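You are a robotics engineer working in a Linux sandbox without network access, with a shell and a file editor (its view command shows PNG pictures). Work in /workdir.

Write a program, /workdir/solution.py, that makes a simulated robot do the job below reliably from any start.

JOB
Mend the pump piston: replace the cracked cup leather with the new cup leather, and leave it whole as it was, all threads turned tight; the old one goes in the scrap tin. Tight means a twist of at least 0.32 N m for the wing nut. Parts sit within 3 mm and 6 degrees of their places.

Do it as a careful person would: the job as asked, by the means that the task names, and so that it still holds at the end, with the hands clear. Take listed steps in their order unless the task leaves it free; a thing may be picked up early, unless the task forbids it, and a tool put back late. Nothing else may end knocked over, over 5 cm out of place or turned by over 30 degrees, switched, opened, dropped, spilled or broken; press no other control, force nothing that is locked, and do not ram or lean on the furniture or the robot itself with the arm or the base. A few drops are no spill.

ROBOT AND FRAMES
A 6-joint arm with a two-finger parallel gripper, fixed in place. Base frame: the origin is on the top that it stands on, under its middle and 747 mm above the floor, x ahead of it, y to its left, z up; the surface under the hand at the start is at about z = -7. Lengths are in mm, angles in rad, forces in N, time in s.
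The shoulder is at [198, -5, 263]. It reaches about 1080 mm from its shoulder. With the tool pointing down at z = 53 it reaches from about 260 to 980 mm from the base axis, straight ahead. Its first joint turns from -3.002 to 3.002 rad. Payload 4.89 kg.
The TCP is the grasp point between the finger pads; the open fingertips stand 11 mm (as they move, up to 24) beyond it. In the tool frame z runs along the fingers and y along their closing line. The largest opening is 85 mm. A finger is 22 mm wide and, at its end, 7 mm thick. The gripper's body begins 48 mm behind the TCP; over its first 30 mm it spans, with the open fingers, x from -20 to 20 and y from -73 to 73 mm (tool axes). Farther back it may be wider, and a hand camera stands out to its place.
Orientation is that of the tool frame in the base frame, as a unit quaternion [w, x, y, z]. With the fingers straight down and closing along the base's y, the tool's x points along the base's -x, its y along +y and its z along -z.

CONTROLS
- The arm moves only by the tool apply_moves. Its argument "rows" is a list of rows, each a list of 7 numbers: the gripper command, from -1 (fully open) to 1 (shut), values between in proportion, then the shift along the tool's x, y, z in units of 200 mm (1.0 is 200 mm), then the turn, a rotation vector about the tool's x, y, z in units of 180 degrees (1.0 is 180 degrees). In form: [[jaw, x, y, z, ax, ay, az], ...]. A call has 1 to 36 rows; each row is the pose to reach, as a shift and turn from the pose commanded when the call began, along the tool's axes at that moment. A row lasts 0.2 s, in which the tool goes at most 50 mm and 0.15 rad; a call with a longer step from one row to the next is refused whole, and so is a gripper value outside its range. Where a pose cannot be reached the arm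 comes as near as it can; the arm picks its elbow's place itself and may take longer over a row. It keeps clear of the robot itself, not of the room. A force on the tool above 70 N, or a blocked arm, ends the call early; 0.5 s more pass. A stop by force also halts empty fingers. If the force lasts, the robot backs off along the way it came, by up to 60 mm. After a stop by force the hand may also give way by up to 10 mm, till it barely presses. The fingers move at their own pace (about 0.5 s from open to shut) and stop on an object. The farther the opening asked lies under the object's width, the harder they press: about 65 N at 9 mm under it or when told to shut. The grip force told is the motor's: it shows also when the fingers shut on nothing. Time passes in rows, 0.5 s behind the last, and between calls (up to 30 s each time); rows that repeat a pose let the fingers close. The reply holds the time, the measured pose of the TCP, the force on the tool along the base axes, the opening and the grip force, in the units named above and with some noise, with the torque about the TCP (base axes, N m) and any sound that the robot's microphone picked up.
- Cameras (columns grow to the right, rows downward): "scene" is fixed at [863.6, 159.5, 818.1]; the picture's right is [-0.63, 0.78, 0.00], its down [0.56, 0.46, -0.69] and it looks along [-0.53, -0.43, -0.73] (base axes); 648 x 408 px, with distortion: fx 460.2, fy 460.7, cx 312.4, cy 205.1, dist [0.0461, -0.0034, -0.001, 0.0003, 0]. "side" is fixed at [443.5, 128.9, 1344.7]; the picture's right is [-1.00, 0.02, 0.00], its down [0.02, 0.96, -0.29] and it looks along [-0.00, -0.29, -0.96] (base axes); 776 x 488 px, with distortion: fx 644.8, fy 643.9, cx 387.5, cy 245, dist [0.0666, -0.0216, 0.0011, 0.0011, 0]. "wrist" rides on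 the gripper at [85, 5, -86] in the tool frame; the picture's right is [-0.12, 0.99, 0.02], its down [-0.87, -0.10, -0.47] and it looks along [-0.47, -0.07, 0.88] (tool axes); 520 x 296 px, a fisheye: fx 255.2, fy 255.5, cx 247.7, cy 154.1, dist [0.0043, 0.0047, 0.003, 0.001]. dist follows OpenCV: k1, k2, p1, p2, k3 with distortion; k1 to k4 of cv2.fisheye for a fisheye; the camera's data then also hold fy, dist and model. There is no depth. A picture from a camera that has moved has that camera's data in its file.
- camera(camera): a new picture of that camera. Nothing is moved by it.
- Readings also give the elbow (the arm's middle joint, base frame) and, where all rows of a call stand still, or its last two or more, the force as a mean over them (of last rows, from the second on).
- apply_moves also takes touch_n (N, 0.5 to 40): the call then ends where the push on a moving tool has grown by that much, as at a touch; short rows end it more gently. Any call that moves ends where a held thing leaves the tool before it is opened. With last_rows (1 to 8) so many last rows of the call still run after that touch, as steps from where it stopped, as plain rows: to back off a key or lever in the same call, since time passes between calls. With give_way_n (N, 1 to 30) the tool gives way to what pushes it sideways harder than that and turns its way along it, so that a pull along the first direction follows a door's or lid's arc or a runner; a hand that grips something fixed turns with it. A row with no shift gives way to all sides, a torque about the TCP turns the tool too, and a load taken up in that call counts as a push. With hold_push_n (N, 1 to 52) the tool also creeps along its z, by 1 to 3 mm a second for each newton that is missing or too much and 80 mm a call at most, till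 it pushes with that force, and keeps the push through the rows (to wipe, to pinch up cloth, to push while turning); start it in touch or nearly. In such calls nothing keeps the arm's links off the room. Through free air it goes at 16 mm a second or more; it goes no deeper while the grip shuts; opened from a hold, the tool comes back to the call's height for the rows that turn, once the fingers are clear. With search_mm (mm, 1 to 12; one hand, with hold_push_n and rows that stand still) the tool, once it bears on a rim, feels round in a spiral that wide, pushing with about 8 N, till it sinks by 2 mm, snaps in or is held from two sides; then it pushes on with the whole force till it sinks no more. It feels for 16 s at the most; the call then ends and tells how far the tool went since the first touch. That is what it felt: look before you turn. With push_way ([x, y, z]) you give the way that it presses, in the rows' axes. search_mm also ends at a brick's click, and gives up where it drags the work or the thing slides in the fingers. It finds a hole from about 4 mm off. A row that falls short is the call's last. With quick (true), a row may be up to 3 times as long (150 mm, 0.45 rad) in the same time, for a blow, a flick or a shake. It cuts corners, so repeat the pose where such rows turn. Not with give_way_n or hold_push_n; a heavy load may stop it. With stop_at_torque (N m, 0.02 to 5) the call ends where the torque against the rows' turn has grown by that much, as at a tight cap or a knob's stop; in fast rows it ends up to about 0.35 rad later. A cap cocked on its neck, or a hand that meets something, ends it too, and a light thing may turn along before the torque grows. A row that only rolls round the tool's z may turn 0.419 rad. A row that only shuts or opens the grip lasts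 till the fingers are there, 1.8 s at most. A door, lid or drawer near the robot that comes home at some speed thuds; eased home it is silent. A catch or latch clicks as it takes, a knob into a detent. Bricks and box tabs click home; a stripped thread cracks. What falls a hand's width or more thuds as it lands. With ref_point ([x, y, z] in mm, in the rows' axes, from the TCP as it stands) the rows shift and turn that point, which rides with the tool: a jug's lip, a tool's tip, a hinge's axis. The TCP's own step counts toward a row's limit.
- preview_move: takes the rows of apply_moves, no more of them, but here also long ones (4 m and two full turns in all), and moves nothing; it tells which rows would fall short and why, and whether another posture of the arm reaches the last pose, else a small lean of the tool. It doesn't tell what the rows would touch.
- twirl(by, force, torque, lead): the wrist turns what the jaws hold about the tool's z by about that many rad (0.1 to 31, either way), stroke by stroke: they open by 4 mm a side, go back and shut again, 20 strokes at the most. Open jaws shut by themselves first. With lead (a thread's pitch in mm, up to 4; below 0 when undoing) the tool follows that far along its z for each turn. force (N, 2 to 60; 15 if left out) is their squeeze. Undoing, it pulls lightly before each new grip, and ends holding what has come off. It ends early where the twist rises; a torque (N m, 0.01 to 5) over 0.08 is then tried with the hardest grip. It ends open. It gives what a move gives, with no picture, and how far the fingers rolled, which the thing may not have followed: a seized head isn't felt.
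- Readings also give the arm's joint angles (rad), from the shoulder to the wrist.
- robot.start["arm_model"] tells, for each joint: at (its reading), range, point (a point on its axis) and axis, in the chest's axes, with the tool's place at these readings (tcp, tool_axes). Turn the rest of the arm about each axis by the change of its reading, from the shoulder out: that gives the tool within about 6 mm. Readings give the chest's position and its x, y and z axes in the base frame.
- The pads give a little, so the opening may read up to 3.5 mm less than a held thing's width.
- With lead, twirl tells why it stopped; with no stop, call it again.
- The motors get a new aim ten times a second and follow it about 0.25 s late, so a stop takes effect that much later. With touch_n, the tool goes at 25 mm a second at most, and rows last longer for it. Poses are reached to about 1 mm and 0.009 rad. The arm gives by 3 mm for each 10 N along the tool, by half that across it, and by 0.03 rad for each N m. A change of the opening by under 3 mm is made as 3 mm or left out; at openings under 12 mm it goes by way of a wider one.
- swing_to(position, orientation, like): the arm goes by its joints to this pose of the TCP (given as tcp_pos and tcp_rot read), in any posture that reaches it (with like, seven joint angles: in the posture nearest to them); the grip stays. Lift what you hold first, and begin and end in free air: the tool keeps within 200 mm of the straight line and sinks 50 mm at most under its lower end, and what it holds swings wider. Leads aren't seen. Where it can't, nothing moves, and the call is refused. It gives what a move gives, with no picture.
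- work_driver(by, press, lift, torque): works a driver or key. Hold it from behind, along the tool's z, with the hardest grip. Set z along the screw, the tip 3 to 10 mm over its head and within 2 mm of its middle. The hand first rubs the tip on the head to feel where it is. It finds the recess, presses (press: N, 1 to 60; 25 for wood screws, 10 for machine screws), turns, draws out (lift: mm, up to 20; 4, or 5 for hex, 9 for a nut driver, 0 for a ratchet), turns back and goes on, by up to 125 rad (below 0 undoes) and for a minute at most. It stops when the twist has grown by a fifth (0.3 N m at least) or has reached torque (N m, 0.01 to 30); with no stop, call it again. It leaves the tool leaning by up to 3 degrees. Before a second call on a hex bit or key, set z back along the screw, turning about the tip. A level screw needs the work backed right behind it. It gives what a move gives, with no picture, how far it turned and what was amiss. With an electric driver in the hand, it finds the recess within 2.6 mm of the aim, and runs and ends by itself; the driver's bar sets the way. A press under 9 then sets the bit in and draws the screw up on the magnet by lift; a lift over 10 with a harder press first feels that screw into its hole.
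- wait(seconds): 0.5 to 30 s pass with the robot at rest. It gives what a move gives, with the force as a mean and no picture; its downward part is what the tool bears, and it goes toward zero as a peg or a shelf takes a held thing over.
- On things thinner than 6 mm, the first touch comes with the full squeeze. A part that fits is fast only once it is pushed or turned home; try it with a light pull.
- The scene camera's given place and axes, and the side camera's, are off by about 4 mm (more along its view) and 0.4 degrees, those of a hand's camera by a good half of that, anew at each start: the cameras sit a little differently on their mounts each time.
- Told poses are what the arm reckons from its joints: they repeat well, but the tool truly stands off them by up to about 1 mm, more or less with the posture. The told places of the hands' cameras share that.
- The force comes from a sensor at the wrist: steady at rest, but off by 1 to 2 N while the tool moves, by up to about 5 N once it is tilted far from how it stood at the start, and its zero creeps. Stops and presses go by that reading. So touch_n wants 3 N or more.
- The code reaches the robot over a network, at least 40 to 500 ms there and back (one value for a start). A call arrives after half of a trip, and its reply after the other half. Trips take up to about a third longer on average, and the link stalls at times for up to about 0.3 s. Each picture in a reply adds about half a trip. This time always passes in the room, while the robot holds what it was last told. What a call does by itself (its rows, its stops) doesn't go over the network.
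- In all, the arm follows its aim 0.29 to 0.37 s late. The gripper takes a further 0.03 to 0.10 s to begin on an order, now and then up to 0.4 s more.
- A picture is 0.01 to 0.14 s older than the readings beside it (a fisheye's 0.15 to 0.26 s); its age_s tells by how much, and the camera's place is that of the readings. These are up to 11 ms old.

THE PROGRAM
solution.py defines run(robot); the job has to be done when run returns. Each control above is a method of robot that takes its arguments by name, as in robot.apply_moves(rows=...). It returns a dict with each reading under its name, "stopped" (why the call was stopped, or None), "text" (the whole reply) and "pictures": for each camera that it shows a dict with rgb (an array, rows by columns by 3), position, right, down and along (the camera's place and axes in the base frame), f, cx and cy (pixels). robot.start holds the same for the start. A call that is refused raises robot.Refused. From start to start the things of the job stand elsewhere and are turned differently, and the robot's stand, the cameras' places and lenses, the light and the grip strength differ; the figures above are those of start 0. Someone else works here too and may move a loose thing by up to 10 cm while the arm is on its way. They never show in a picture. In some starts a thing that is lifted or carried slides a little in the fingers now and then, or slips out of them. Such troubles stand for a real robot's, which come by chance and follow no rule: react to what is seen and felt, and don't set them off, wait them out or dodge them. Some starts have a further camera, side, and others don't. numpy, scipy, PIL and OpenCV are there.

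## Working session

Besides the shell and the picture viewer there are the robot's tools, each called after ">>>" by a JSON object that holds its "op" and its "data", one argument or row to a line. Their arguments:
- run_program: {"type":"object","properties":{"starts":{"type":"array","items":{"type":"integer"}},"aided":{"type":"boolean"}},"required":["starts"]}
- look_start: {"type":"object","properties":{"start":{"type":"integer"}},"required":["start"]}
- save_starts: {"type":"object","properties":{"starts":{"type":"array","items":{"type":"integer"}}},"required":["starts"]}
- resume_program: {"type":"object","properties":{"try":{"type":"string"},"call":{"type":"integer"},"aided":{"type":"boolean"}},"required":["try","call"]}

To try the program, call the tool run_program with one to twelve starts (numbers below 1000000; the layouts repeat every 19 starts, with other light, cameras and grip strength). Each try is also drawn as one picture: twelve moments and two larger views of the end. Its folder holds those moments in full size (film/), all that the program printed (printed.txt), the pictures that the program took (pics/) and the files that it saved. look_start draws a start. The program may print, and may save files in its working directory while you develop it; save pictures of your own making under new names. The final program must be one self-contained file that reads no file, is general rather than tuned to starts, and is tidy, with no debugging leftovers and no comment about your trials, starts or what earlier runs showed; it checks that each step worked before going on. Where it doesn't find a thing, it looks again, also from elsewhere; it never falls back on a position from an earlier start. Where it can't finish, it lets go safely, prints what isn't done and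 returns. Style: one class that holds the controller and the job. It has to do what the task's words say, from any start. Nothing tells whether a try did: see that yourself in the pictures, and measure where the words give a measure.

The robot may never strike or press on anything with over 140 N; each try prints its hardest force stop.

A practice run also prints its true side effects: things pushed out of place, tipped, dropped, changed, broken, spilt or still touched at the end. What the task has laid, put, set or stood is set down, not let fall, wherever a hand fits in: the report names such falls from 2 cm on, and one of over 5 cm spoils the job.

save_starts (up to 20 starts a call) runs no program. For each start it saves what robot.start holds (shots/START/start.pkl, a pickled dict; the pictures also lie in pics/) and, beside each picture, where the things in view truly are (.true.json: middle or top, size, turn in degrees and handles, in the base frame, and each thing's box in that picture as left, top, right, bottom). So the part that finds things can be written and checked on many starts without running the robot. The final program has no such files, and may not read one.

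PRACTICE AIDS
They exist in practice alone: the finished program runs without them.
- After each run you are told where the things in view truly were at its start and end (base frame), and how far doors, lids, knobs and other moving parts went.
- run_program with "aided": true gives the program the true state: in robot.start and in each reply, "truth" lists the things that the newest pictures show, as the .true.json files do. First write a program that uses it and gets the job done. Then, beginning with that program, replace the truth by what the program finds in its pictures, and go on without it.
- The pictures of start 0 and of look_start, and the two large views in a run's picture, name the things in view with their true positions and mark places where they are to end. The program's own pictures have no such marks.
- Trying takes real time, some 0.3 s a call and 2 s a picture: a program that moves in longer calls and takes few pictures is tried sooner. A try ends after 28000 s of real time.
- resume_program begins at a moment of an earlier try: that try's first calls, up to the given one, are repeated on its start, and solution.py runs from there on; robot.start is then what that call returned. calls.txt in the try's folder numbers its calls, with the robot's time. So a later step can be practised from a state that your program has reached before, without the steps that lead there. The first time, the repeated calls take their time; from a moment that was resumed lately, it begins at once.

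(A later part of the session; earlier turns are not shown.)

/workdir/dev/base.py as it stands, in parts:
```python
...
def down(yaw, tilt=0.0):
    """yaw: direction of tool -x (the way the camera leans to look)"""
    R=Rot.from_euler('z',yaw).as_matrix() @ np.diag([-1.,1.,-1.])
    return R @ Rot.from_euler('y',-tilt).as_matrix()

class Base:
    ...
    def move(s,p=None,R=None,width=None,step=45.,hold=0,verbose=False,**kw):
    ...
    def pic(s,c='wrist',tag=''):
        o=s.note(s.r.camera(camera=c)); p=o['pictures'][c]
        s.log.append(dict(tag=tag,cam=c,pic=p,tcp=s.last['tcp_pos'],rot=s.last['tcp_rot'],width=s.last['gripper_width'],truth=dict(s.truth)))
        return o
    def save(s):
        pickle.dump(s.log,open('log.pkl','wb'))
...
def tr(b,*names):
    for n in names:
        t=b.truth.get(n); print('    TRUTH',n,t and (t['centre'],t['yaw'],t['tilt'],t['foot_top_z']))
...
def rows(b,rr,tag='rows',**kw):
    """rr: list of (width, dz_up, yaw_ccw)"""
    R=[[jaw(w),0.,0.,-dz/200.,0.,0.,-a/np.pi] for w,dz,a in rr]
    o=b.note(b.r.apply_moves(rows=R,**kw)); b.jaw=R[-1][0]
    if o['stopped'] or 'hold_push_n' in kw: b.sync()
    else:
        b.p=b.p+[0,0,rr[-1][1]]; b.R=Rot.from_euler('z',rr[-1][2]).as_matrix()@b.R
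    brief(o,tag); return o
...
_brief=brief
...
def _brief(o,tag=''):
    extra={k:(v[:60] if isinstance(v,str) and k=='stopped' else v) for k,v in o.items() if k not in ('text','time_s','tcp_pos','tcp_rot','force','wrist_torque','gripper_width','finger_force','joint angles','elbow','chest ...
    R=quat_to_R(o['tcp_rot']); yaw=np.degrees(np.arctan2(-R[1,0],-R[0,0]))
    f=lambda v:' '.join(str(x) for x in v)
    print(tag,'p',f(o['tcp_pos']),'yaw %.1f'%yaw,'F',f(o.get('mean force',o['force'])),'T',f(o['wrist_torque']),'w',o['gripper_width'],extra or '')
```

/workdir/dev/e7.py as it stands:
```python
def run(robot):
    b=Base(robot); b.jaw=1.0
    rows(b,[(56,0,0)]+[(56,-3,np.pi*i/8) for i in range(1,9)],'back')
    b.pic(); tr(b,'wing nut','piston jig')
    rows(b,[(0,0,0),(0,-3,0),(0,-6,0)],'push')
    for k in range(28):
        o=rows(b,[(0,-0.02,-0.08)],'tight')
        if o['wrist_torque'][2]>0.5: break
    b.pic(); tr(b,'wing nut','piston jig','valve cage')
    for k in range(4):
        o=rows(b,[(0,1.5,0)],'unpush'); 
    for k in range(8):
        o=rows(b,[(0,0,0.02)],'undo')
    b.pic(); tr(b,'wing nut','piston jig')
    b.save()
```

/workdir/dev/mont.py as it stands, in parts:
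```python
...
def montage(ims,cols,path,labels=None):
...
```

```bash
cd /workdir; d=$(ls -d runs/* | tail -1); head -20 $d/printed.txt | cut -c1-220
```

```text
Traceback (most recent call last):
  File "solution.py", line 76, in run
    rows(b,[(56,0,0)]+[(56,-3,np.pi*i/8) for i in range(1,9)],'back')
    ~~~~^^^^^^^^^^^^^^^^^^^^^^^^^^^^^^^^^^^^^^^^^^^^^^^^^^^^^^^^^^^^^
  File "solution.py", line 56, in rows
    o=b.note(b.r.apply_moves(rows=R,**kw)); b.jaw=R[-1][0]
             ~~~~~~~~~~~~~~~^^^^^^^^^^^^^
Refused: row 2 steps farther than a row can; nothing moved
```

```bash
cd /workdir && sed -i 's/\[(56,0,0)\]+\[(56,-3,/[(56,0,0),(56,-3,0)]+[(56,-3,/' dev/e7.py; cat dev/base.py dev/e7.py > solution.py
```

```text
(no output)
```

>>> {"op": "resume_program", "data": {
  "try": "runs/008_start0",
  "call": 267,
  "aided": true
}}

```text
start 0: the program ran to its end; ended at 462 s after 41 calls; force stops 0; side effects: pp nut is still touched; picture: runs/012_start0/film.png
truly, at the start (base frame, mm): piston jig middle [516.0, -309.0, 70.0], turned 141.0 degrees; piston plate middle [516.0, -309.0, 74.0], turned 141.0 degrees; cup leather middle [686.0, -250.0, 10.0], turned 169.0 degrees; brass spreader middle [516.0, -309.0, 95.0], turned 141.0 degrees; valve cage middle [516.0, -309.0, 122.0], turned 141.0 degrees; wing nut middle [516.0, -309.0, 149.0], turned 141.0 degrees; cracked cup leather middle [516.0, -309.0, 86.0], turned 141.0 degrees; scrap tin top [289.0, -255.0, -3.0], turned 163.0 degrees; pump piston leaflet middle [324.0, -544.0, 137.0], turned -175.0 degrees; scrap tin middle [289.0, -255.0, 8.0], turned 163.0 degrees
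truly, at the end (base frame, mm): piston jig middle [515.0, -309.0, 70.0], turned 143.0 degrees; piston plate middle [515.0, -308.0, 74.0], turned 141.0 degrees; cup leather middle [515.0, -309.0, 86.0], turned 171.0 degrees; brass spreader middle [516.0, -309.0, 95.0], turned 142.0 degrees; valve cage middle [516.0, -309.0, 122.0], turned 136.0 degrees; wing nut middle [515.0, -309.0, 149.0], turned 58.0 degrees; cracked cup leather middle [289.0, -255.0, 5.0], turned 65.0 degrees; scrap tin top [289.0, -255.0, -3.0], turned 163.0 degrees; spares board middle [729.0, -259.0, -2.0], turned -150.0 degrees; scrap tin middle [289.0, -255.0, 8.0], turned 163.0 degrees; pump piston leaflet middle [324.0, -544.0, 137.0], turned -175.0 degrees; frog game leaflet middle [803.0, -514.0, 137.0], turned -174.0 degrees
0.18 0.03 w 19.1 
tight p 515.7 -307.5 163.2 yaw -63.2 F -0.9 5.5 14.2 T 0.03 0.1 0.03 w 19.1 
tight p 515.7 -307.5 163.1 yaw -68.0 F -0.6 5.5 14.9 T 0.03 0.14 0.04 w 19.1 
tight p 515.8 -307.5 163.1 yaw -72.4 F -0.7 5.2 13.6 T 0.08 0.14 0.05 w 19.1 
tight p 515.9 -307.3 163.2 yaw -77.1 F -0.9 5.6 14.4 T 0.12 -0.01 0.04 w 19.1 
tight p 515.9 -307.4 163.2 yaw -81.6 F -1.5 5.2 13.8 T 0.08 0.03 0.04 w 19.1 
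tight p 516.0 -307.3 163.2 yaw -86.2 F -0.9 4.6 13.9 T 0.28 -0.05 0.05 w 19.1 
tight p 516.1 -307.4 163.1 yaw -90.6 F -0.5 5.8 14.1 T -0.03 0.17 0.06 w 19.1 
tight p 516.2 -307.4 163.1 yaw -95.4 F -2.0 4.9 14.4 T 0.23 -0.13 0.08 w 19.1 
tight p 516.2 -307.4 163.1 yaw -99.7 F -0.6 5.2 13.5 T 0.08 0.1 0.1 w 19.1 
tight p 516.3 -307.4 163.1 yaw -104.1 F -0.7 5.6 14.7 T 0.08 0.15 0.11 w 19.1 
tight p 516.4 -307.4 163.0 yaw -108.7 F -1.8 5.5 15.0 T 0.07 -0.01 0.2 w 19.1 
tight p 516.4 -307.5 163.0 yaw -113.4 F -1.2 5.9 15.0 T -0.07 0.08 0.28 w 19.1 
tight p 516.4 -307.6 162.8 yaw -117.7 F -1.5 5.7 15.0 T -0.02 0.03 0.34 w 19.1 
tight p 516.4 -307.7 162.7 yaw -122.4 F -1.0 5.0 13.9 T 0.06 0.13 0.43 w 19.1 
tight p 516.4 -307.9 162.7 yaw -126.8 F -1.2 4.4 14.4 T 0.14 0.09 0.51 w 19.5 
    TRUTH wing nut ([516.0, -309.0, 149.0], 55.0, 0, [136.0, 161.0])
    TRUTH piston jig ([516.0, -309.0, 70.0], 140.0, 0, [-7.0, 147.0])
    TRUTH valve cage ([516.0, -310.0, 122.0], 134.0, 0, [107.0, 136.0])
unpush p 516.3 -307.8 162.7 yaw -127.0 F 2.2 1.7 7.4 T -0.17 -0.12 0.37 w 19.5 
unpush p 516.3 -307.9 162.7 yaw -127.2 F 0.1 3.9 7.4 T 0.0 -0.03 0.35 w 19.5 
unpush p 516.3 -307.8 162.8 yaw -127.2 F 3.9 -0.7 -0.8 T -0.26 -0.23 0.33 w 19.5 
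unpush p 516.2 -307.9 162.9 yaw -127.3 F 2.6 0.9 -0.8 T -0.32 -0.33 0.25 w 19.5 
undo p 516.2 -307.9 162.9 yaw -126.9 F 2.4 1.9 -0.9 T 0.07 -0.12 -0.18 w 19.5 
undo p 516.1 -308.0 162.9 yaw -125.7 F 1.7 1.5 0.0 T -0.03 -0.14 -0.26 w 19.1 
undo p 515.8 -308.2 162.9 yaw -124.7 F 2.6 1.7 -0.5 T -0.01 0.05 -0.34 w 19.1 
undo p 515.8 -308.1 163.0 yaw -123.7 F 2.3 1.6 -0.5 T -0.11 -0.1 -0.35 w 19.1 
undo p 515.6 -308.3 162.9 yaw -122.9 F 0.7 0.4 -0.3 T -0.11 -0.06 -0.47 w 19.1 
undo p 515.6 -308.2 162.9 yaw -121.5 F 1.6 0.2 1.1 T -0.02 0.22 -0.45 w 19.5 
undo p 515.4 -308.0 162.9 yaw -120.7 F 1.0 0.4 -0.2 T -0.23 0.02 -0.46 w 19.5 
undo p 515.3 -308.0 162.9 yaw -119.3 F 0.5 -0.1 0.3 T -0.17 -0.15 -0.4 w 19.5 
    TRUTH wing nut ([515.0, -309.0, 149.0], 58.0, 0, [136.0, 161.0])
    TRUTH piston jig ([515.0, -309.0, 70.0], 143.0, 0, [-7.0, 147.0])
```

```bash
cd /workdir; d=$(ls -d runs/* | tail -1); head -20 $d/printed.txt | cut -c1-220
```

```text
back p 515.4 -308.0 162.9 yaw -17.8 F 0.0 0.1 -0.4 T 0.0 0.0 0.02 w 56.5 
    TRUTH wing nut ([516.0, -309.0, 149.0], 161.0, 0, [136.0, 162.0])
    TRUTH piston jig ([516.0, -309.0, 70.0], 140.0, 0, [-7.0, 147.0])
push p 515.2 -307.9 163.3 yaw -17.8 F -3.4 3.7 14.7 T 0.08 0.11 0.0 w 19.1 
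tight p 515.2 -307.8 163.3 yaw -22.1 F -3.6 4.0 14.4 T 0.02 0.07 0.04 w 19.1 
tight p 515.3 -307.8 163.3 yaw -26.9 F -3.4 3.9 13.8 T 0.03 0.08 0.03 w 19.1 
tight p 515.3 -307.7 163.3 yaw -31.4 F -2.7 3.6 14.4 T 0.09 0.19 0.03 w 19.1 
tight p 515.3 -307.7 163.3 yaw -35.9 F -4.1 4.4 15.3 T -0.04 0.02 0.04 w 19.1 
tight p 515.4 -307.7 163.2 yaw -40.6 F -2.7 4.5 14.6 T -0.05 0.18 0.04 w 19.1 
tight p 515.4 -307.6 163.2 yaw -45.2 F -2.9 4.1 14.6 T 0.0 0.16 0.04 w 19.1 
tight p 515.5 -307.6 163.2 yaw -49.5 F -3.7 4.0 15.2 T 0.02 0.06 0.03 w 19.1 
tight p 515.6 -307.5 163.2 yaw -54.3 F -3.7 3.2 14.4 T 0.12 0.05 0.04 w 19.1 
tight p 515.6 -307.5 163.2 yaw -58.6 F -0.3 5.6 14.4 T 0.01 0.18 0.03 w 19.1 
tight p 515.7 -307.5 163.2 yaw -63.2 F -0.9 5.5 14.2 T 0.03 0.1 0.03 w 19.1 
tight p 515.7 -307.5 163.1 yaw -68.0 F -0.6 5.5 14.9 T 0.03 0.14 0.04 w 19.1 
tight p 515.8 -307.5 163.1 yaw -72.4 F -0.7 5.2 13.6 T 0.08 0.14 0.05 w 19.1 
tight p 515.9 -307.3 163.2 yaw -77.1 F -0.9 5.6 14.4 T 0.12 -0.01 0.04 w 19.1 
tight p 515.9 -307.4 163.2 yaw -81.6 F -1.5 5.2 13.8 T 0.08 0.03 0.04 w 19.1 
tight p 516.0 -307.3 163.2 yaw -86.2 F -0.9 4.6 13.9 T 0.28 -0.05 0.05 w 19.1 
tight p 516.1 -307.4 163.1 yaw -90.6 F -0.5 5.8 14.1 T -0.03 0.17 0.06 w 19.1 
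```

```bash
cd /workdir && cat > dev/e7.py <<'E'
def run(robot):
    b=Base(robot); b.jaw=1.0
    rows(b,[(56,0,0),(56,-3,0)]+[(56,-3,np.pi*i/8) for i in range(1,9)],'back')
    rows(b,[(0,0,0),(0,-4,0),(0,-8,0),(0,-12,0)],'push')
    rows(b,[(0,-0.1*i,-0.4*i) for i in (1,2,3)],'turn')
    for k in range(17):
        o=rows(b,[(0,-0.02,-0.12)],'tight')
        if k%4==3: b.pic(); tr(b,'wing nut','piston jig','valve cage')
    b.pic(); tr(b,'wing nut','piston jig','valve cage')
    for k in range(10):
        o=rows(b,[(0,0,0.1)],'undo')
    b.pic(); tr(b,'wing nut','piston jig')
    b.save()
E
cat dev/base.py dev/e7.py > solution.py
```

```text
(no output)
```

>>> {"op": "resume_program", "data": {
  "try": "runs/008_start0",
  "call": 267,
  "aided": true
}}

```text
start 0: the program ran to its end; ended at 456 s after 36 calls; force stops 0; side effects: pp cage is still touched; pp nut is still touched; picture: runs/013_start0/film.png
truly, at the start (base frame, mm): piston jig middle [516.0, -309.0, 70.0], turned 141.0 degrees; piston plate middle [516.0, -309.0, 74.0], turned 141.0 degrees; cup leather middle [686.0, -250.0, 10.0], turned 169.0 degrees; brass spreader middle [516.0, -309.0, 95.0], turned 141.0 degrees; valve cage middle [516.0, -309.0, 122.0], turned 141.0 degrees; wing nut middle [516.0, -309.0, 149.0], turned 141.0 degrees; cracked cup leather middle [516.0, -309.0, 86.0], turned 141.0 degrees; scrap tin top [289.0, -255.0, -3.0], turned 163.0 degrees; pump piston leaflet middle [324.0, -544.0, 137.0], turned -175.0 degrees; scrap tin middle [289.0, -255.0, 8.0], turned 163.0 degrees
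truly, at the end (base frame, mm): piston jig middle [516.0, -310.0, 70.0], turned 114.0 degrees; piston plate middle [516.0, -309.0, 74.0], turned 133.0 degrees; cup leather middle [516.0, -310.0, 86.0], turned 163.0 degrees; brass spreader middle [517.0, -310.0, 95.0], turned 134.0 degrees; valve cage middle [517.0, -310.0, 122.0], turned 128.0 degrees; wing nut middle [516.0, -310.0, 149.0], turned 63.0 degrees; cracked cup leather middle [289.0, -255.0, 5.0], turned 65.0 degrees; scrap tin top [289.0, -255.0, -3.0], turned 163.0 degrees; spares board middle [729.0, -259.0, -2.0], turned -150.0 degrees; scrap tin middle [289.0, -255.0, 8.0], turned 163.0 degrees; pump piston leaflet middle [324.0, -544.0, 137.0], turned -175.0 degrees; frog game leaflet middle [803.0, -514.0, 137.0], turned -174.0 degrees
4 0.49 w 19.5 
    TRUTH wing nut ([516.0, -309.0, 149.0], 43.0, 0, [136.0, 161.0])
    TRUTH piston jig ([516.0, -309.0, 70.0], 140.0, 0, [-7.0, 147.0])
    TRUTH valve cage ([516.0, -310.0, 121.0], 134.0, 0, [107.0, 136.0])
tight p 516.5 -308.0 161.4 yaw -147.2 F -0.8 5.0 26.6 T 0.06 0.16 0.49 w 19.9 
tight p 516.3 -308.2 160.9 yaw -154.2 F -0.8 4.3 23.8 T 0.03 0.09 0.42 w 19.9 
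tight p 516.3 -308.1 159.9 yaw -161.4 F -1.5 3.6 22.4 T 0.16 0.02 0.32 w 20.4 
tight p 516.3 -308.2 159.9 yaw -168.3 F 0.0 4.1 21.5 T 0.08 0.11 0.19 w 19.9 
    TRUTH wing nut ([516.0, -309.0, 149.0], 39.0, 0, [136.0, 161.0])
    TRUTH piston jig ([516.0, -309.0, 70.0], 140.0, 0, [-7.0, 147.0])
    TRUTH valve cage ([516.0, -310.0, 121.0], 134.0, 0, [107.0, 136.0])
tight p 516.3 -308.3 159.9 yaw -174.2 F -1.3 4.1 23.9 T 0.31 0.31 0.72 w 19.5 
tight p 516.3 -309.4 159.8 yaw 179.0 F -1.0 0.8 21.1 T 0.38 -0.21 1.02 w 19.5 
tight p 516.6 -309.4 159.8 yaw 172.5 F 0.1 0.8 21.8 T 0.14 0.1 1.11 w 19.9 
tight p 516.8 -309.2 159.8 yaw 165.5 F 0.6 1.2 19.8 T 0.1 -0.27 1.04 w 19.9 
    TRUTH wing nut ([517.0, -310.0, 149.0], 17.0, 0, [136.0, 161.0])
    TRUTH piston jig ([517.0, -310.0, 70.0], 121.0, 0, [-7.0, 147.0])
    TRUTH valve cage ([517.0, -310.0, 121.0], 115.0, 0, [107.0, 136.0])
tight p 516.3 -309.4 159.8 yaw 158.4 F -0.7 -0.6 19.4 T 0.14 -0.3 1.0 w 19.9 
    TRUTH wing nut ([516.0, -310.0, 149.0], 10.0, 0, [136.0, 161.0])
    TRUTH piston jig ([516.0, -310.0, 70.0], 114.0, 0, [-7.0, 147.0])
    TRUTH valve cage ([516.0, -311.0, 121.0], 107.0, 0, [107.0, 136.0])
undo p 516.3 -309.3 159.8 yaw 161.1 F 0.0 0.5 19.6 T -0.04 -0.07 -0.68 w 19.5 
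undo p 516.3 -309.4 159.8 yaw 167.0 F -0.9 0.8 20.1 T -0.07 -0.14 -0.38 w 19.5 
undo p 516.3 -309.4 159.8 yaw 172.9 F -1.9 1.5 22.6 T -0.26 0.12 -0.36 w 19.5 
undo p 516.3 -309.3 159.8 yaw 178.3 F -1.0 1.1 20.4 T -0.24 -0.13 -0.6 w 19.5 
undo p 516.3 -309.3 159.8 yaw -176.0 F -0.3 1.1 21.5 T -0.07 0.16 -0.51 w 19.5 
undo p 516.3 -309.3 159.9 yaw -170.1 F -0.4 1.7 20.2 T -0.2 0.02 -0.45 w 19.5 
undo p 516.3 -309.3 159.9 yaw -163.7 F -1.1 -0.4 21.1 T 0.06 -0.06 -0.1 w 19.5 
undo p 516.3 -309.3 159.9 yaw -158.0 F -1.8 0.3 21.3 T -0.05 -0.14 -0.06 w 19.5 
undo p 516.3 -309.3 159.9 yaw -152.0 F -1.2 0.3 20.2 T 0.07 -0.16 -0.06 w 19.5 
undo p 516.3 -309.3 159.9 yaw -147.0 F -0.3 1.6 20.0 T -0.44 -0.16 -0.33 w 19.5 
    TRUTH wing nut ([516.0, -310.0, 149.0], 63.0, 0, [136.0, 161.0])
    TRUTH piston jig ([516.0, -310.0, 70.0], 114.0, 0, [-7.0, 147.0])
```

```bash
cd /workdir; d=$(ls -d runs/* | tail -1); head -22 $d/printed.txt | cut -c1-220
```

```text
back p 515.4 -308.0 162.9 yaw -17.8 F 0.0 0.1 -0.4 T 0.0 0.0 0.02 w 56.5 
push p 515.2 -308.0 163.3 yaw -17.7 F -6.5 5.8 29.2 T 0.2 0.18 0.0 w 19.1 
turn p 516.0 -307.3 163.0 yaw -86.4 F -4.2 8.5 28.9 T 0.08 -0.01 0.05 w 19.1 
tight p 516.0 -307.3 163.0 yaw -92.9 F -3.6 7.8 29.8 T 0.15 0.13 0.05 w 19.1 
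tight p 516.2 -307.4 162.9 yaw -100.1 F -3.9 8.6 28.9 T 0.0 0.06 0.06 w 19.1 
tight p 516.3 -307.4 162.8 yaw -106.7 F -3.2 7.6 28.5 T 0.18 0.19 0.06 w 19.1 
tight p 516.4 -307.4 162.7 yaw -113.7 F -3.4 8.1 29.2 T 0.2 0.07 0.09 w 19.1 
    TRUTH wing nut ([516.0, -309.0, 149.0], 67.0, 0, [136.0, 161.0])
    TRUTH piston jig ([516.0, -309.0, 70.0], 140.0, 0, [-7.0, 147.0])
    TRUTH valve cage ([516.0, -310.0, 122.0], 134.0, 0, [107.0, 136.0])
tight p 516.5 -307.6 162.6 yaw -120.6 F -3.0 7.8 29.8 T 0.19 0.23 0.14 w 19.1 
tight p 516.5 -307.6 162.6 yaw -126.9 F -3.2 7.4 29.4 T 0.18 0.22 0.22 w 19.1 
tight p 516.7 -307.6 162.2 yaw -134.0 F -1.6 5.2 26.8 T 0.11 0.02 0.35 w 19.5 
tight p 516.6 -307.7 161.9 yaw -140.7 F -2.0 4.6 26.2 T 0.1 -0.04 0.49 w 19.5 
    TRUTH wing nut ([516.0, -309.0, 149.0], 43.0, 0, [136.0, 161.0])
    TRUTH piston jig ([516.0, -309.0, 70.0], 140.0, 0, [-7.0, 147.0])
    TRUTH valve cage ([516.0, -310.0, 121.0], 134.0, 0, [107.0, 136.0])
tight p 516.5 -308.0 161.4 yaw -147.2 F -0.8 5.0 26.6 T 0.06 0.16 0.49 w 19.9 
tight p 516.3 -308.2 160.9 yaw -154.2 F -0.8 4.3 23.8 T 0.03 0.09 0.42 w 19.9 
tight p 516.3 -308.1 159.9 yaw -161.4 F -1.5 3.6 22.4 T 0.16 0.02 0.32 w 20.4 
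tight p 516.3 -308.2 159.9 yaw -168.3 F 0.0 4.1 21.5 T 0.08 0.11 0.19 w 19.9 
    TRUTH wing nut ([516.0, -309.0, 149.0], 39.0, 0, [136.0, 161.0])
```

>>> {"op": "save_starts", "data": {
  "starts": [19,20,21,22,23,24,25,26,27,28,29,30,31,32,33,34,35,36,37]
}}

```text
shots/19: start.pkl, pics/000_scene.true.json, pics/000_wrist.true.json, pics/000_side.true.json
shots/20: start.pkl, pics/000_scene.true.json, pics/000_wrist.true.json, pics/000_side.true.json
shots/21: start.pkl, pics/000_scene.true.json, pics/000_wrist.true.json, pics/000_side.true.json
shots/22: start.pkl, pics/000_scene.true.json, pics/000_wrist.true.json, pics/000_side.true.json
shots/23: start.pkl, pics/000_scene.true.json, pics/000_wrist.true.json, pics/000_side.true.json
shots/24: start.pkl, pics/000_scene.true.json, pics/000_wrist.true.json, pics/000_side.true.json
shots/25: start.pkl, pics/000_scene.true.json, pics/000_wrist.true.json, pics/000_side.true.json
shots/26: start.pkl, pics/000_scene.true.json, pics/000_wrist.true.json, pics/000_side.true.json
shots/27: start.pkl, pics/000_scene.true.json, pics/000_wrist.true.json, pics/000_side.true.json
shots/28: start.pkl, pics/000_scene.true.json, pics/000_wrist.true.json, pics/000_side.true.json
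shots/29: start.pkl, pics/000_scene.true.json, pics/000_wrist.true.json, pics/000_side.true.json
shots/30: start.pkl, pics/000_scene.true.json, pics/000_wrist.true.json, pics/000_side.true.json
shots/31: start.pkl, pics/000_scene.true.json, pics/000_wrist.true.json, pics/000_side.true.json
shots/32: start.pkl, pics/000_scene.true.json, pics/000_wrist.true.json, pics/000_side.true.json
shots/33: start.pkl, pics/000_scene.true.json, pics/000_wrist.true.json, pics/000_side.true.json
shots/34: start.pkl, pics/000_scene.true.json, pics/000_wrist.true.json, pics/000_side.true.json
shots/35: start.pkl, pics/000_scene.true.json, pics/000_wrist.true.json, pics/000_side.true.json
shots/36: start.pkl, pics/000_scene.true.json, pics/000_wrist.true.json, pics/000_side.true.json
shots/37: start.pkl, pics/000_scene.true.json, pics/000_wrist.true.json, pics/000_side.true.json
```

>>> {"op": "save_starts", "data": {
  "starts": [38,39,40,41,42,43,44,45,46,47,48,49,50,51,52,53,54,55,56]
}}

```text
shots/38: start.pkl, pics/000_scene.true.json, pics/000_wrist.true.json, pics/000_side.true.json
shots/39: start.pkl, pics/000_scene.true.json, pics/000_wrist.true.json, pics/000_side.true.json
shots/40: start.pkl, pics/000_scene.true.json, pics/000_wrist.true.json, pics/000_side.true.json
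shots/41: start.pkl, pics/000_scene.true.json, pics/000_wrist.true.json, pics/000_side.true.json
shots/42: start.pkl, pics/000_scene.true.json, pics/000_wrist.true.json, pics/000_side.true.json
shots/43: start.pkl, pics/000_scene.true.json, pics/000_wrist.true.json, pics/000_side.true.json
shots/44: start.pkl, pics/000_scene.true.json, pics/000_wrist.true.json, pics/000_side.true.json
shots/45: start.pkl, pics/000_scene.true.json, pics/000_wrist.true.json, pics/000_side.true.json
shots/46: start.pkl, pics/000_scene.true.json, pics/000_wrist.true.json, pics/000_side.true.json
shots/47: start.pkl, pics/000_scene.true.json, pics/000_wrist.true.json, pics/000_side.true.json
shots/48: start.pkl, pics/000_scene.true.json, pics/000_wrist.true.json, pics/000_side.true.json
shots/49: start.pkl, pics/000_scene.true.json, pics/000_wrist.true.json, pics/000_side.true.json
shots/50: start.pkl, pics/000_scene.true.json, pics/000_wrist.true.json, pics/000_side.true.json
shots/51: start.pkl, pics/000_scene.true.json, pics/000_wrist.true.json, pics/000_side.true.json
shots/52: start.pkl, pics/000_scene.true.json, pics/000_wrist.true.json, pics/000_side.true.json
shots/53: start.pkl, pics/000_scene.true.json, pics/000_wrist.true.json, pics/000_side.true.json
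shots/54: start.pkl, pics/000_scene.true.json, pics/000_wrist.true.json, pics/000_side.true.json
shots/55: start.pkl, pics/000_scene.true.json, pics/000_wrist.true.json, pics/000_side.true.json
shots/56: start.pkl, pics/000_scene.true.json, pics/000_wrist.true.json, pics/000_side.true.json
```

```bash
cd /workdir && mv tools_*.py dev/ && cat > dev/shots.py <<'E'
import pickle, json, numpy as np, os
def load(s):
    d=pickle.load(open(f'/workdir/shots/{s}/start.pkl','rb'))
    seen={}
    for c in ('scene','wrist','side'):
        f=f'/workdir/shots/{s}/pics/000_{c}.true.json'
        if os.path.exists(f):
            for t in json.load(open(f))['things']:
                if 'centre' in t: seen[t['name']]=t
    return d,seen
def allstarts(): return sorted(int(s) for s in os.listdir('/workdir/shots'))
if __name__=='__main__':
  for s in sorted(allstarts(),key=lambda s:(s%19,s)):
    d,t=load(s)
    f=lambda n:(' '.join('%d'%v for v in t[n]['centre'][:2])+' y%d'%t[n]['yaw']+(' T%d'%t[n]['tilt'] if t[n]['tilt'] else '')) if n in t else '-'
    print(s,'S' if 'side' in d['pictures'] else '-','tcp',*np.int_(d['tcp_pos']),'|J',f('piston jig'),t.get('piston jig',{}).get('foot_top_z'),'nut',t.get('wing nut',{}).get('yaw'),t.get('wing nut',{}).get('foot_top_z',[0])[0],'|L',f('cup leather'),'|T',f('scrap tin'))
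E
python3 dev/shots.py
```

```text
0 S tcp 180 -415 355 |J 516 -309 y141 [-7.0, 147.0] nut 141.0 136.0 |L 686 -250 y169 |T 289 -255 y163
19 S tcp 483 -216 372 |J 516 -309 y141 [-7.0, 147.0] nut 141.0 136.0 |L 686 -249 y169 |T 289 -255 y163
38 S tcp 489 124 345 |J 516 -309 y141 [-7.0, 147.0] nut 141.0 136.0 |L 686 -249 y169 |T -
1 S tcp 543 -336 352 |J 414 -192 y-69 [-9.0, 145.0] nut -69.0 134.0 |L 329 123 y133 |T 643 -302 y-70
20 S tcp 510 226 305 |J 414 -192 y-69 [-9.0, 145.0] nut -69.0 134.0 |L 329 123 y133 |T -
39 S tcp 468 112 333 |J 414 -192 y-69 [-9.0, 145.0] nut -69.0 134.0 |L 329 123 y133 |T -
2 S tcp 315 -352 386 |J 519 -301 y-137 [-3.0, 153.0] nut -137.0 142.0 |L 667 -183 y-128 |T 253 -238 y-163
21 S tcp 286 -379 389 |J 519 -301 y-137 [-3.0, 153.0] nut -137.0 142.0 |L 667 -183 y-128 |T 253 -238 y-163
40 S tcp 575 158 312 |J 519 -301 y-137 [-3.0, 153.0] nut -137.0 142.0 |L 667 -183 y-128 |T -
3 S tcp -165 -758 310 |J 230 -489 y-165 [-1.0, 155.0] nut -165.0 145.0 |L 267 -243 y-55 |T -
22 S tcp -5 -465 347 |J 230 -489 y-165 [-1.0, 155.0] nut -165.0 145.0 |L 267 -243 y-55 |T -
41 S tcp -8 -468 296 |J 230 -489 y-165 [-1.0, 155.0] nut -165.0 145.0 |L 267 -243 y-55 |T -
4 S tcp 396 -334 332 |J 507 -274 y-154 [-8.0, 140.0] nut -154.0 130.0 |L 714 -259 y-80 |T 199 -295 y171
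23 S tcp 480 -210 302 |J 507 -274 y-154 [-8.0, 140.0] nut -154.0 130.0 |L 714 -259 y-80 |T 199 -295 y171
42 S tcp 619 -182 344 |J 507 -274 y-154 [-8.0, 140.0] nut -154.0 130.0 |L 714 -259 y-80 |T -
5 S tcp 96 -485 360 |J 336 -464 y-103 [-7.0, 146.0] nut -103.0 135.0 |L 309 -248 y-104 |T 229 -668 y-107
24 S tcp 218 -515 337 |J 336 -464 y-103 [-7.0, 146.0] nut -103.0 135.0 |L 309 -248 y-104 |T 229 -668 y-107
43 S tcp -45 -558 374 |J 336 -464 y-103 [-7.0, 146.0] nut -103.0 135.0 |L 309 -248 y-104 |T -
6 S tcp 495 -286 308 |J - None nut None 0 |L - |T -
25 S tcp 283 -493 368 |J 462 -394 y-159 [-5.0, 148.0] nut -159.0 138.0 |L 636 -287 y12 |T 221 -290 y177
44 S tcp 542 -34 295 |J 462 -394 y-159 [-5.0, 148.0] nut -159.0 138.0 |L 636 -287 y12 |T -
7 S tcp 363 -371 345 |J 460 -273 y-172 [-4.0, 143.0] nut -172.0 133.0 |L 713 -268 y96 T13 |T 208 -341 y180
26 S tcp 474 -234 298 |J 460 -273 y-172 [-4.0, 143.0] nut -172.0 133.0 |L 713 -268 y96 T13 |T 208 -341 y180
45 S tcp 249 -372 353 |J 460 -273 y-172 [-4.0, 143.0] nut -172.0 133.0 |L 713 -268 y96 T13 |T 208 -341 y180
8 S tcp -166 535 334 |J 155 515 y-137 [-8.0, 143.0] nut -137.0 132.0 |L 49 715 y-131 |T 11 335 y-96
27 S tcp 442 275 283 |J 155 515 y-137 [-8.0, 143.0] nut -137.0 132.0 |L 49 715 y-131 |T -
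46 S tcp -126 611 361 |J 155 515 y-137 [-8.0, 143.0] nut -137.0 132.0 |L 49 715 y-131 |T -
9 S tcp 247 -463 324 |J 500 -218 y117 [-6.0, 142.0] nut 117.0 131.0 |L 691 -174 y-41 |T 289 -224 y-178
28 S tcp 413 -397 328 |J 500 -218 y117 [-6.0, 142.0] nut 117.0 131.0 |L 691 -174 y-41 |T 289 -224 y-178
47 S tcp 573 -42 358 |J 500 -218 y117 [-6.0, 142.0] nut 117.0 131.0 |L 691 -174 y-41 |T -
10 S tcp 507 -363 364 |J 167 -489 y-27 [-3.0, 153.0] nut -27.0 142.0 |L 310 -220 y157 |T -
29 S tcp 612 30 353 |J 167 -489 y-27 [-3.0, 153.0] nut -27.0 142.0 |L 310 -220 y157 |T -
48 S tcp 239 -372 339 |J 167 -489 y-27 [-3.0, 153.0] nut -27.0 142.0 |L 310 -220 y157 |T -
11 S tcp 513 -113 355 |J 412 -277 y-45 [-8.0, 143.0] nut -45.0 132.0 |L 367 -107 y86 |T -
30 S tcp 186 -560 299 |J 412 -277 y-45 [-8.0, 143.0] nut -45.0 132.0 |L 365 -106 y85 |T -
49 S tcp 186 -614 360 |J 412 -277 y-45 [-8.0, 143.0] nut -45.0 132.0 |L 366 -106 y86 |T -
12 S tcp 411 -208 384 |J 253 -448 y-59 [-1.0, 157.0] nut -59.0 146.0 |L 319 -198 y150 |T -
31 S tcp 504 -376 385 |J 253 -448 y-59 [-1.0, 157.0] nut -59.0 146.0 |L 319 -198 y150 |T -
50 S tcp 4 -540 399 |J 253 -448 y-59 [-1.0, 157.0] nut -59.0 146.0 |L 319 -198 y150 |T -
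13 S tcp 374 -344 301 |J 501 -296 y-134 [-1.0, 154.0] nut -134.0 143.0 |L 679 -173 y43 |T 317 -227 y-141
32 S tcp 363 -327 332 |J 501 -296 y-134 [-1.0, 154.0] nut -134.0 143.0 |L 679 -173 y43 |T 317 -227 y-141
51 S tcp 592 -180 382 |J 501 -296 y-134 [-1.0, 154.0] nut -134.0 143.0 |L 679 -173 y43 |T -
14 S tcp 441 -25 387 |J 431 -372 y113 [-1.0, 154.0] nut 113.0 143.0 |L 609 -338 y92 |T -
33 S tcp 493 -326 349 |J 431 -372 y113 [-1.0, 154.0] nut 113.0 143.0 |L 609 -338 y92 |T -
52 S tcp 321 -406 355 |J 431 -372 y113 [-1.0, 154.0] nut 113.0 143.0 |L 609 -338 y92 |T 169 -334 y151
15 S tcp 359 -369 295 |J 447 -413 y155 [-3.0, 153.0] nut 155.0 142.0 |L 673 -249 y28 |T 187 -276 y172
34 S tcp 562 -298 386 |J 447 -413 y155 [-3.0, 153.0] nut 155.0 142.0 |L 673 -249 y28 |T -
53 S tcp 426 -221 312 |J 447 -413 y155 [-3.0, 153.0] nut 155.0 142.0 |L 673 -249 y28 |T 187 -276 y172
16 S tcp 544 -269 285 |J 486 -176 y179 [-8.0, 149.0] nut 179.0 138.0 |L 780 -326 y16 T19 |T 255 -306 y-175
35 S tcp 579 54 334 |J 485 -176 y179 [-8.0, 149.0] nut 179.0 138.0 |L 780 -326 y16 T19 |T -
54 S tcp 446 -420 303 |J 486 -176 y179 [-8.0, 149.0] nut 179.0 138.0 |L 780 -326 y16 T19 |T 255 -306 y-175
17 S tcp 472 -72 362 |J 533 -278 y-150 [-5.0, 150.0] nut -150.0 139.0 |L 725 -230 y-89 |T -
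36 S tcp 539 -168 329 |J 533 -278 y-150 [-5.0, 150.0] nut -150.0 139.0 |L 725 -230 y-89 |T 320 -301 y-176
55 S tcp 505 135 358 |J 533 -278 y-150 [-5.0, 150.0] nut -150.0 139.0 |L 725 -230 y-89 |T -
18 S tcp 413 491 331 |J 196 512 y-52 [-2.0, 148.0] nut -52.0 137.0 |L 216 665 y179 |T 261 270 y-84
37 S tcp 27 495 355 |J 196 512 y-52 [-2.0, 148.0] nut -52.0 137.0 |L 216 665 y179 |T -
56 S tcp 525 209 290 |J 196 512 y-52 [-2.0, 148.0] nut -52.0 137.0 |L 216 665 y179 |T 261 270 y-84
```

```bash
cd /workdir && ls . dev && cat > dev/cam.py <<'E'
import numpy as np, cv2
class Cam:
    def __init__(s,pic):
        s.rgb=pic['rgb']; s.pos=np.array(pic['position'],float)
        s.axes=np.array([pic['right'],pic['down'],pic['along']],float)
        s.f=np.array([pic['f'],pic.get('fy',pic['f'])]); s.c=np.array([pic['cx'],pic['cy']])
        s.dist=np.array(pic.get('dist',np.zeros(5)),float); s.fish=pic.get('model')=='fisheye'
    def project(s,P):
        q=(P-s.pos)@s.axes.T
        if s.fish:
            r=np.hypot(q[...,0],q[...,1])+1e-9; t=np.arctan2(r,q[...,2]); t2=t*t; k=s.dist
            xy=q[...,:2]*(t*(1+t2*(k[0]+t2*(k[1]+t2*(k[2]+t2*k[3]))))/r)[...,None]
        else:
            z=np.maximum(q[...,2],1e-3); x=q[...,0]/z; y=q[...,1]/z; r2=np.minimum(x*x+y*y,1.2); k1,k2,p1,p2,k3=s.dist
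            g=1+r2*(k1+r2*(k2+r2*k3))
            xy=np.stack([x*g+2*p1*x*y+p2*(r2+2*x*x),y*g+p1*(r2+2*y*y)+2*p2*x*y],-1)
        return xy*s.f+s.c
    def top(s,c,half,z,res):
        a=np.arange(-half,half,res)
        X,Y=np.meshgrid(c[0]+a,c[1]-a)
        uv=s.project(np.stack([X,Y,np.full_like(X,z,dtype=float)],-1)).astype(np.float32)
        return cv2.remap(s.rgb,uv[...,0],uv[...,1],cv2.INTER_LINEAR)
E
cat > dev/t1.py <<'E'
import sys; sys.path.insert(0,'dev')
from shots import *; from cam import *; from mont import montage
ims=[];lab=[]
for s,c in ((17,'side'),(17,'scene'),(10,'side'),(1,'side'),(1,'scene'),(9,'side'),(9,'scene'),(8,'side')):
    d,t=load(s)
    for z in (0,50,100):
        im=Cam(d['pictures'][c]).top((0,0),320,z,2.5)
        for k in range(-300,301,100):
            u=int((k+320)/2.5); cv2.line(im,(u,0),(u,256),(255,255,0) if k else (255,0,0),1); cv2.line(im,(0,u),(256,u),(255,255,0) if k else (255,0,0),1)
        ims.append(im); lab.append(f'{s} {c} {z}')
montage(ims,6,'my/m.png',lab)
E
python3 dev/t1.py
```

```text
.:
dev
my
pics
runs
shots
solution.py
start0

dev:
base.py
e1.py
e2.py
e3.py
e4.py
e5.py
e6.py
e7.py
mont.py
shots.py
tools_m.py
tools_ov.py
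```

View /workdir/my/m.png

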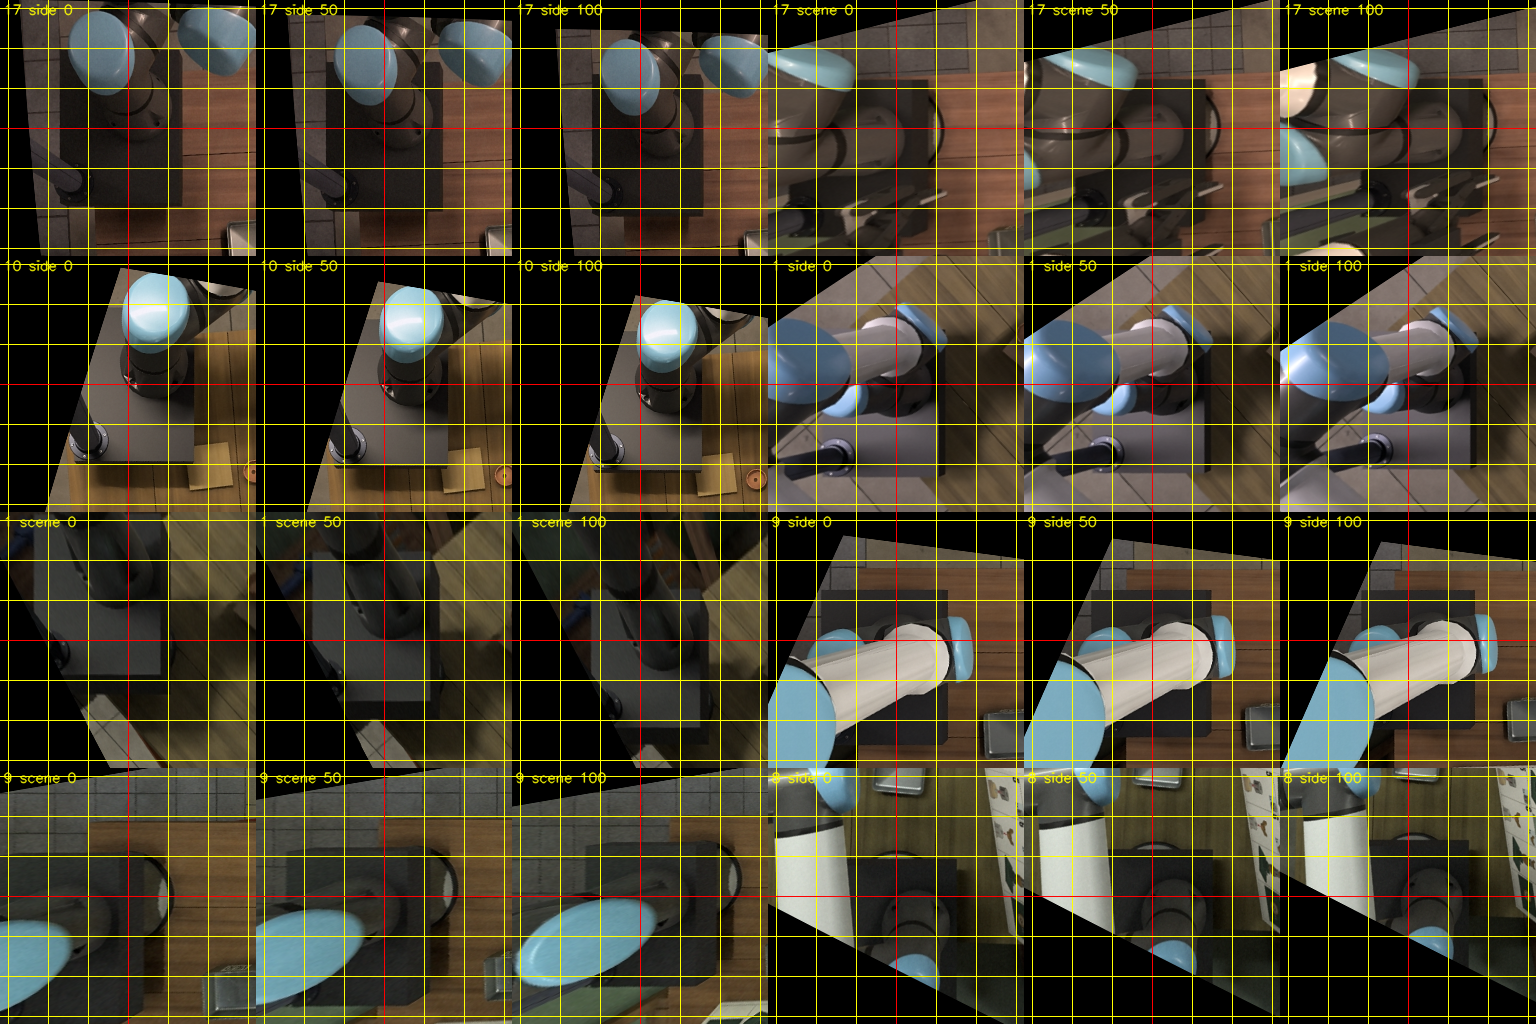

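```bash
cd /workdir && cat > dev/coarse.py <<'E'
def plate_map(view,res=6.,half=900):
    im=view.top((0,0),half,6,res).astype(np.float32); seen=im.sum(-1)>0
    L=np.log(im+8); gr=L[...,1]-L[...,0]; gb=L[...,1]-L[...,2]
    green=np.clip((gr-0.04)/0.2,0,1)*np.clip((gb+0.12)/0.1,0,1)
    wood=(np.clip((0.06-gr)/0.1,0,1)*np.clip((L[...,0]-L[...,2])/0.1,0,1)*seen).astype(np.float32)
    a=np.arange(-18,19)*res; X,Y=np.meshgrid(a,-a); best=None
    out=[]
    for yaw in np.arange(0,np.pi,np.pi/12):
        u=X*np.cos(yaw)+Y*np.sin(yaw); v=Y*np.cos(yaw)-X*np.sin(yaw)
        d=np.maximum(abs(u)-72,abs(v)-48)
        ki=((d<-4)&(d>-30)).astype(np.float32); ko=((d>6)&(d<26)).astype(np.float32)
        out.append(cv2.filter2D(green,-1,ki/ki.sum())*cv2.filter2D(wood,-1,ko/ko.sum())**2)
    return np.array(out)
def jig_guesses(views,res=6.,half=900):
    S=sum(plate_map(v)**2 for v in views); sc=S.max(0); out=[]
    a=np.arange(-half,half,res); X,Y=np.meshgrid(a,-a)
    sc[(np.hypot(X,Y)<250)|(np.hypot(X,Y)>900)]=0
    for k in range(3):
        i=np.unravel_index(sc.argmax(),sc.shape); out.append((X[i],Y[i],S[:,i[0],i[1]].argmax()*15,sc[i]))
        sc[np.hypot(X-X[i],Y-Y[i])<120]=0
    return out
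E
cat > dev/t2.py <<'E'
import sys; sys.path.insert(0,'dev')
from shots import *; from cam import *
exec(open('dev/coarse.py').read())
for s in allstarts():
    d,t=load(s); t=load(s%19+19)[1]; J=np.array(t['piston jig']['centre'][:2])
    txt=''
    for cams in (('scene','side','wrist'),('scene','wrist')):
        g=jig_guesses([Cam(d['pictures'][c]) for c in cams])
        txt+=' | err %4.0f sc %.2f 2nd %.2f'%(np.hypot(*(np.array(g[0][:2])-J)),g[0][3],g[1][3])
    print(s,txt)
E
time python3 dev/t2.py | paste - -
```

```text
0  | err    7 sc 0.88 2nd 0.10 | err    7 sc 0.57 2nd 0.08	1  | err   12 sc 0.59 2nd 0.22 | err   12 sc 0.53 2nd 0.22
2  | err    6 sc 1.27 2nd 0.10 | err    6 sc 0.84 2nd 0.09	3  | err    5 sc 0.87 2nd 0.05 | err   10 sc 0.27 2nd 0.05
4  | err    4 sc 0.31 2nd 0.10 | err   23 sc 0.21 2nd 0.03	5  | err    4 sc 0.42 2nd 0.08 | err    7 sc 0.21 2nd 0.03
6  | err    7 sc 0.15 2nd 0.07 | err   16 sc 0.14 2nd 0.07	7  | err    5 sc 0.30 2nd 0.05 | err    5 sc 0.19 2nd 0.05
8  | err    1 sc 1.42 2nd 0.02 | err    5 sc 0.79 2nd 0.02	9  | err    6 sc 1.32 2nd 0.07 | err    4 sc 0.89 2nd 0.06
10  | err    3 sc 0.96 2nd 0.08 | err    3 sc 0.67 2nd 0.06	11  | err    5 sc 1.26 2nd 0.03 | err    5 sc 0.65 2nd 0.03
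12  | err    4 sc 1.17 2nd 0.08 | err   11 sc 0.68 2nd 0.08	13  | err    4 sc 1.69 2nd 0.08 | err    4 sc 1.03 2nd 0.08
14  | err    1 sc 1.10 2nd 0.07 | err    1 sc 0.81 2nd 0.05	15  | err    6 sc 1.22 2nd 0.06 | err    6 sc 0.89 2nd 0.06
16  | err    2 sc 0.54 2nd 0.04 | err    7 sc 0.42 2nd 0.03	17  | err    4 sc 0.33 2nd 0.05 | err    4 sc 0.32 2nd 0.05
18  | err    4 sc 1.16 2nd 0.07 | err   10 sc 0.65 2nd 0.06	19  | err    3 sc 0.90 2nd 0.06 | err    3 sc 0.71 2nd 0.06
20  | err    0 sc 0.73 2nd 0.14 | err    0 sc 0.72 2nd 0.14	21  | err    3 sc 1.27 2nd 0.09 | err    6 sc 0.94 2nd 0.07
22  | err    4 sc 0.57 2nd 0.09 | err    5 sc 0.26 2nd 0.09	23  | err    5 sc 0.57 2nd 0.10 | err    5 sc 0.47 2nd 0.06
24  | err    7 sc 0.56 2nd 0.05 | err   18 sc 0.44 2nd 0.05	25  | err    7 sc 1.57 2nd 0.07 | err    7 sc 0.96 2nd 0.06
26  | err    4 sc 0.73 2nd 0.07 | err    4 sc 0.65 2nd 0.07	27  | err   10 sc 1.13 2nd 0.07 | err    7 sc 0.70 2nd 0.07
28  | err   10 sc 0.87 2nd 0.06 | err   16 sc 0.52 2nd 0.03	29  | err   11 sc 0.42 2nd 0.05 | err   11 sc 0.40 2nd 0.05
30  | err    5 sc 1.04 2nd 0.09 | err   11 sc 0.74 2nd 0.09	31  | err    6 sc 1.08 2nd 0.04 | err   15 sc 0.43 2nd 0.02
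32  | err   16 sc 0.90 2nd 0.06 | err   22 sc 0.74 2nd 0.05	33  | err    8 sc 0.48 2nd 0.15 | err    8 sc 0.47 2nd 0.15
34  | err    8 sc 1.02 2nd 0.24 | err    8 sc 0.77 2nd 0.12	35  | err    4 sc 0.20 2nd 0.10 | err    2 sc 0.12 2nd 0.09
36  | err    6 sc 1.54 2nd 0.10 | err    5 sc 0.88 2nd 0.09	37  | err   11 sc 1.14 2nd 0.10 | err   11 sc 0.71 2nd 0.10
38  | err    3 sc 1.24 2nd 0.06 | err    9 sc 0.95 2nd 0.04	39  | err    0 sc 1.10 2nd 0.03 | err    6 sc 0.62 2nd 0.02
40  | err    6 sc 1.75 2nd 0.15 | err    6 sc 1.32 2nd 0.14	41  | err    5 sc 1.45 2nd 0.09 | err    5 sc 1.14 2nd 0.09
42  | err   10 sc 0.15 2nd 0.03 | err   10 sc 0.14 2nd 0.03	43  | err    7 sc 0.90 2nd 0.09 | err    7 sc 0.57 2nd 0.09
44  | err    6 sc 1.27 2nd 0.09 | err    6 sc 1.07 2nd 0.09	45  | err    5 sc 1.55 2nd 0.14 | err    5 sc 1.10 2nd 0.14
46  | err    5 sc 1.49 2nd 0.10 | err   13 sc 1.05 2nd 0.09	47  | err   10 sc 0.60 2nd 0.13 | err   10 sc 0.60 2nd 0.13
48  | err    3 sc 1.07 2nd 0.15 | err    3 sc 0.57 2nd 0.12	49  | err   15 sc 1.22 2nd 0.12 | err   15 sc 0.98 2nd 0.10
50  | err    7 sc 1.27 2nd 0.12 | err    7 sc 0.92 2nd 0.12	51  | err    9 sc 0.48 2nd 0.15 | err    9 sc 0.37 2nd 0.09
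52  | err    8 sc 1.40 2nd 0.18 | err    8 sc 1.03 2nd 0.10	53  | err    3 sc 1.54 2nd 0.05 | err    3 sc 1.20 2nd 0.04
54  | err    6 sc 0.48 2nd 0.07 | err   17 sc 0.13 2nd 0.05	55  | err    5 sc 1.82 2nd 0.07 | err    5 sc 1.50 2nd 0.07
56  | err    6 sc 0.87 2nd 0.13 | err    4 sc 0.52 2nd 0.13	
real	0m33.704s
user	0m32.286s
sys	0m1.345s
```

```bash
cd /workdir && cat > dev/e8.py <<'E'
def j1(p):
    return np.arctan2(p[1],p[0]-60)-np.arcsin(min(1,133.3/np.hypot(p[0]-60,p[1])))
def run(robot):
    global brief
    brief=lambda o,tag='': (_brief(o,tag) if o['stopped'] or 'out of reach' in o['text'] else None)
    b=Base(robot)
    for c,p in robot.start['pictures'].items(): b.log.append(dict(tag='start',cam=c,pic=p,tcp=b.last['tcp_pos'],rot=b.last['tcp_rot'],width=85,truth=dict(b.truth)))
    g=jig_guesses([Cam(p) for p in robot.start['pictures'].values()])[0]
    J=np.array(g[:2]); y=j1(J)+0.75*np.pi*(1 if j1(J)<0 else -1); sg=-1 if j1(J)<0 else 1
    b.move([*J,400],down(y))
    for k in range(4):
        if k: rows(b,[(85,0,sg*np.pi/8*i) for i in range(1,5)]); y+=sg*np.pi/2
        b.pic(tag='survey')
    J=np.array(b.truth['wing nut']['centre'][:2])
    b.move([*J,200])
    for k in range(4):
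        if k: rows(b,[(85,0,-sg*np.pi/8*i) for i in range(1,5)]); y-=sg*np.pi/2
        b.pic(tag='close')
    L=np.array(b.truth['cup leather']['centre'][:2])
    b.move([*J,260])
    b.move([*L,200],down(j1(L))); b.pic(tag='leather')
    b.move([*L,90]); b.pic(tag='leather')
    b.save()
E
cat dev/base.py dev/cam.py dev/coarse.py dev/e8.py > solution.py
```

```text
(no output)
```

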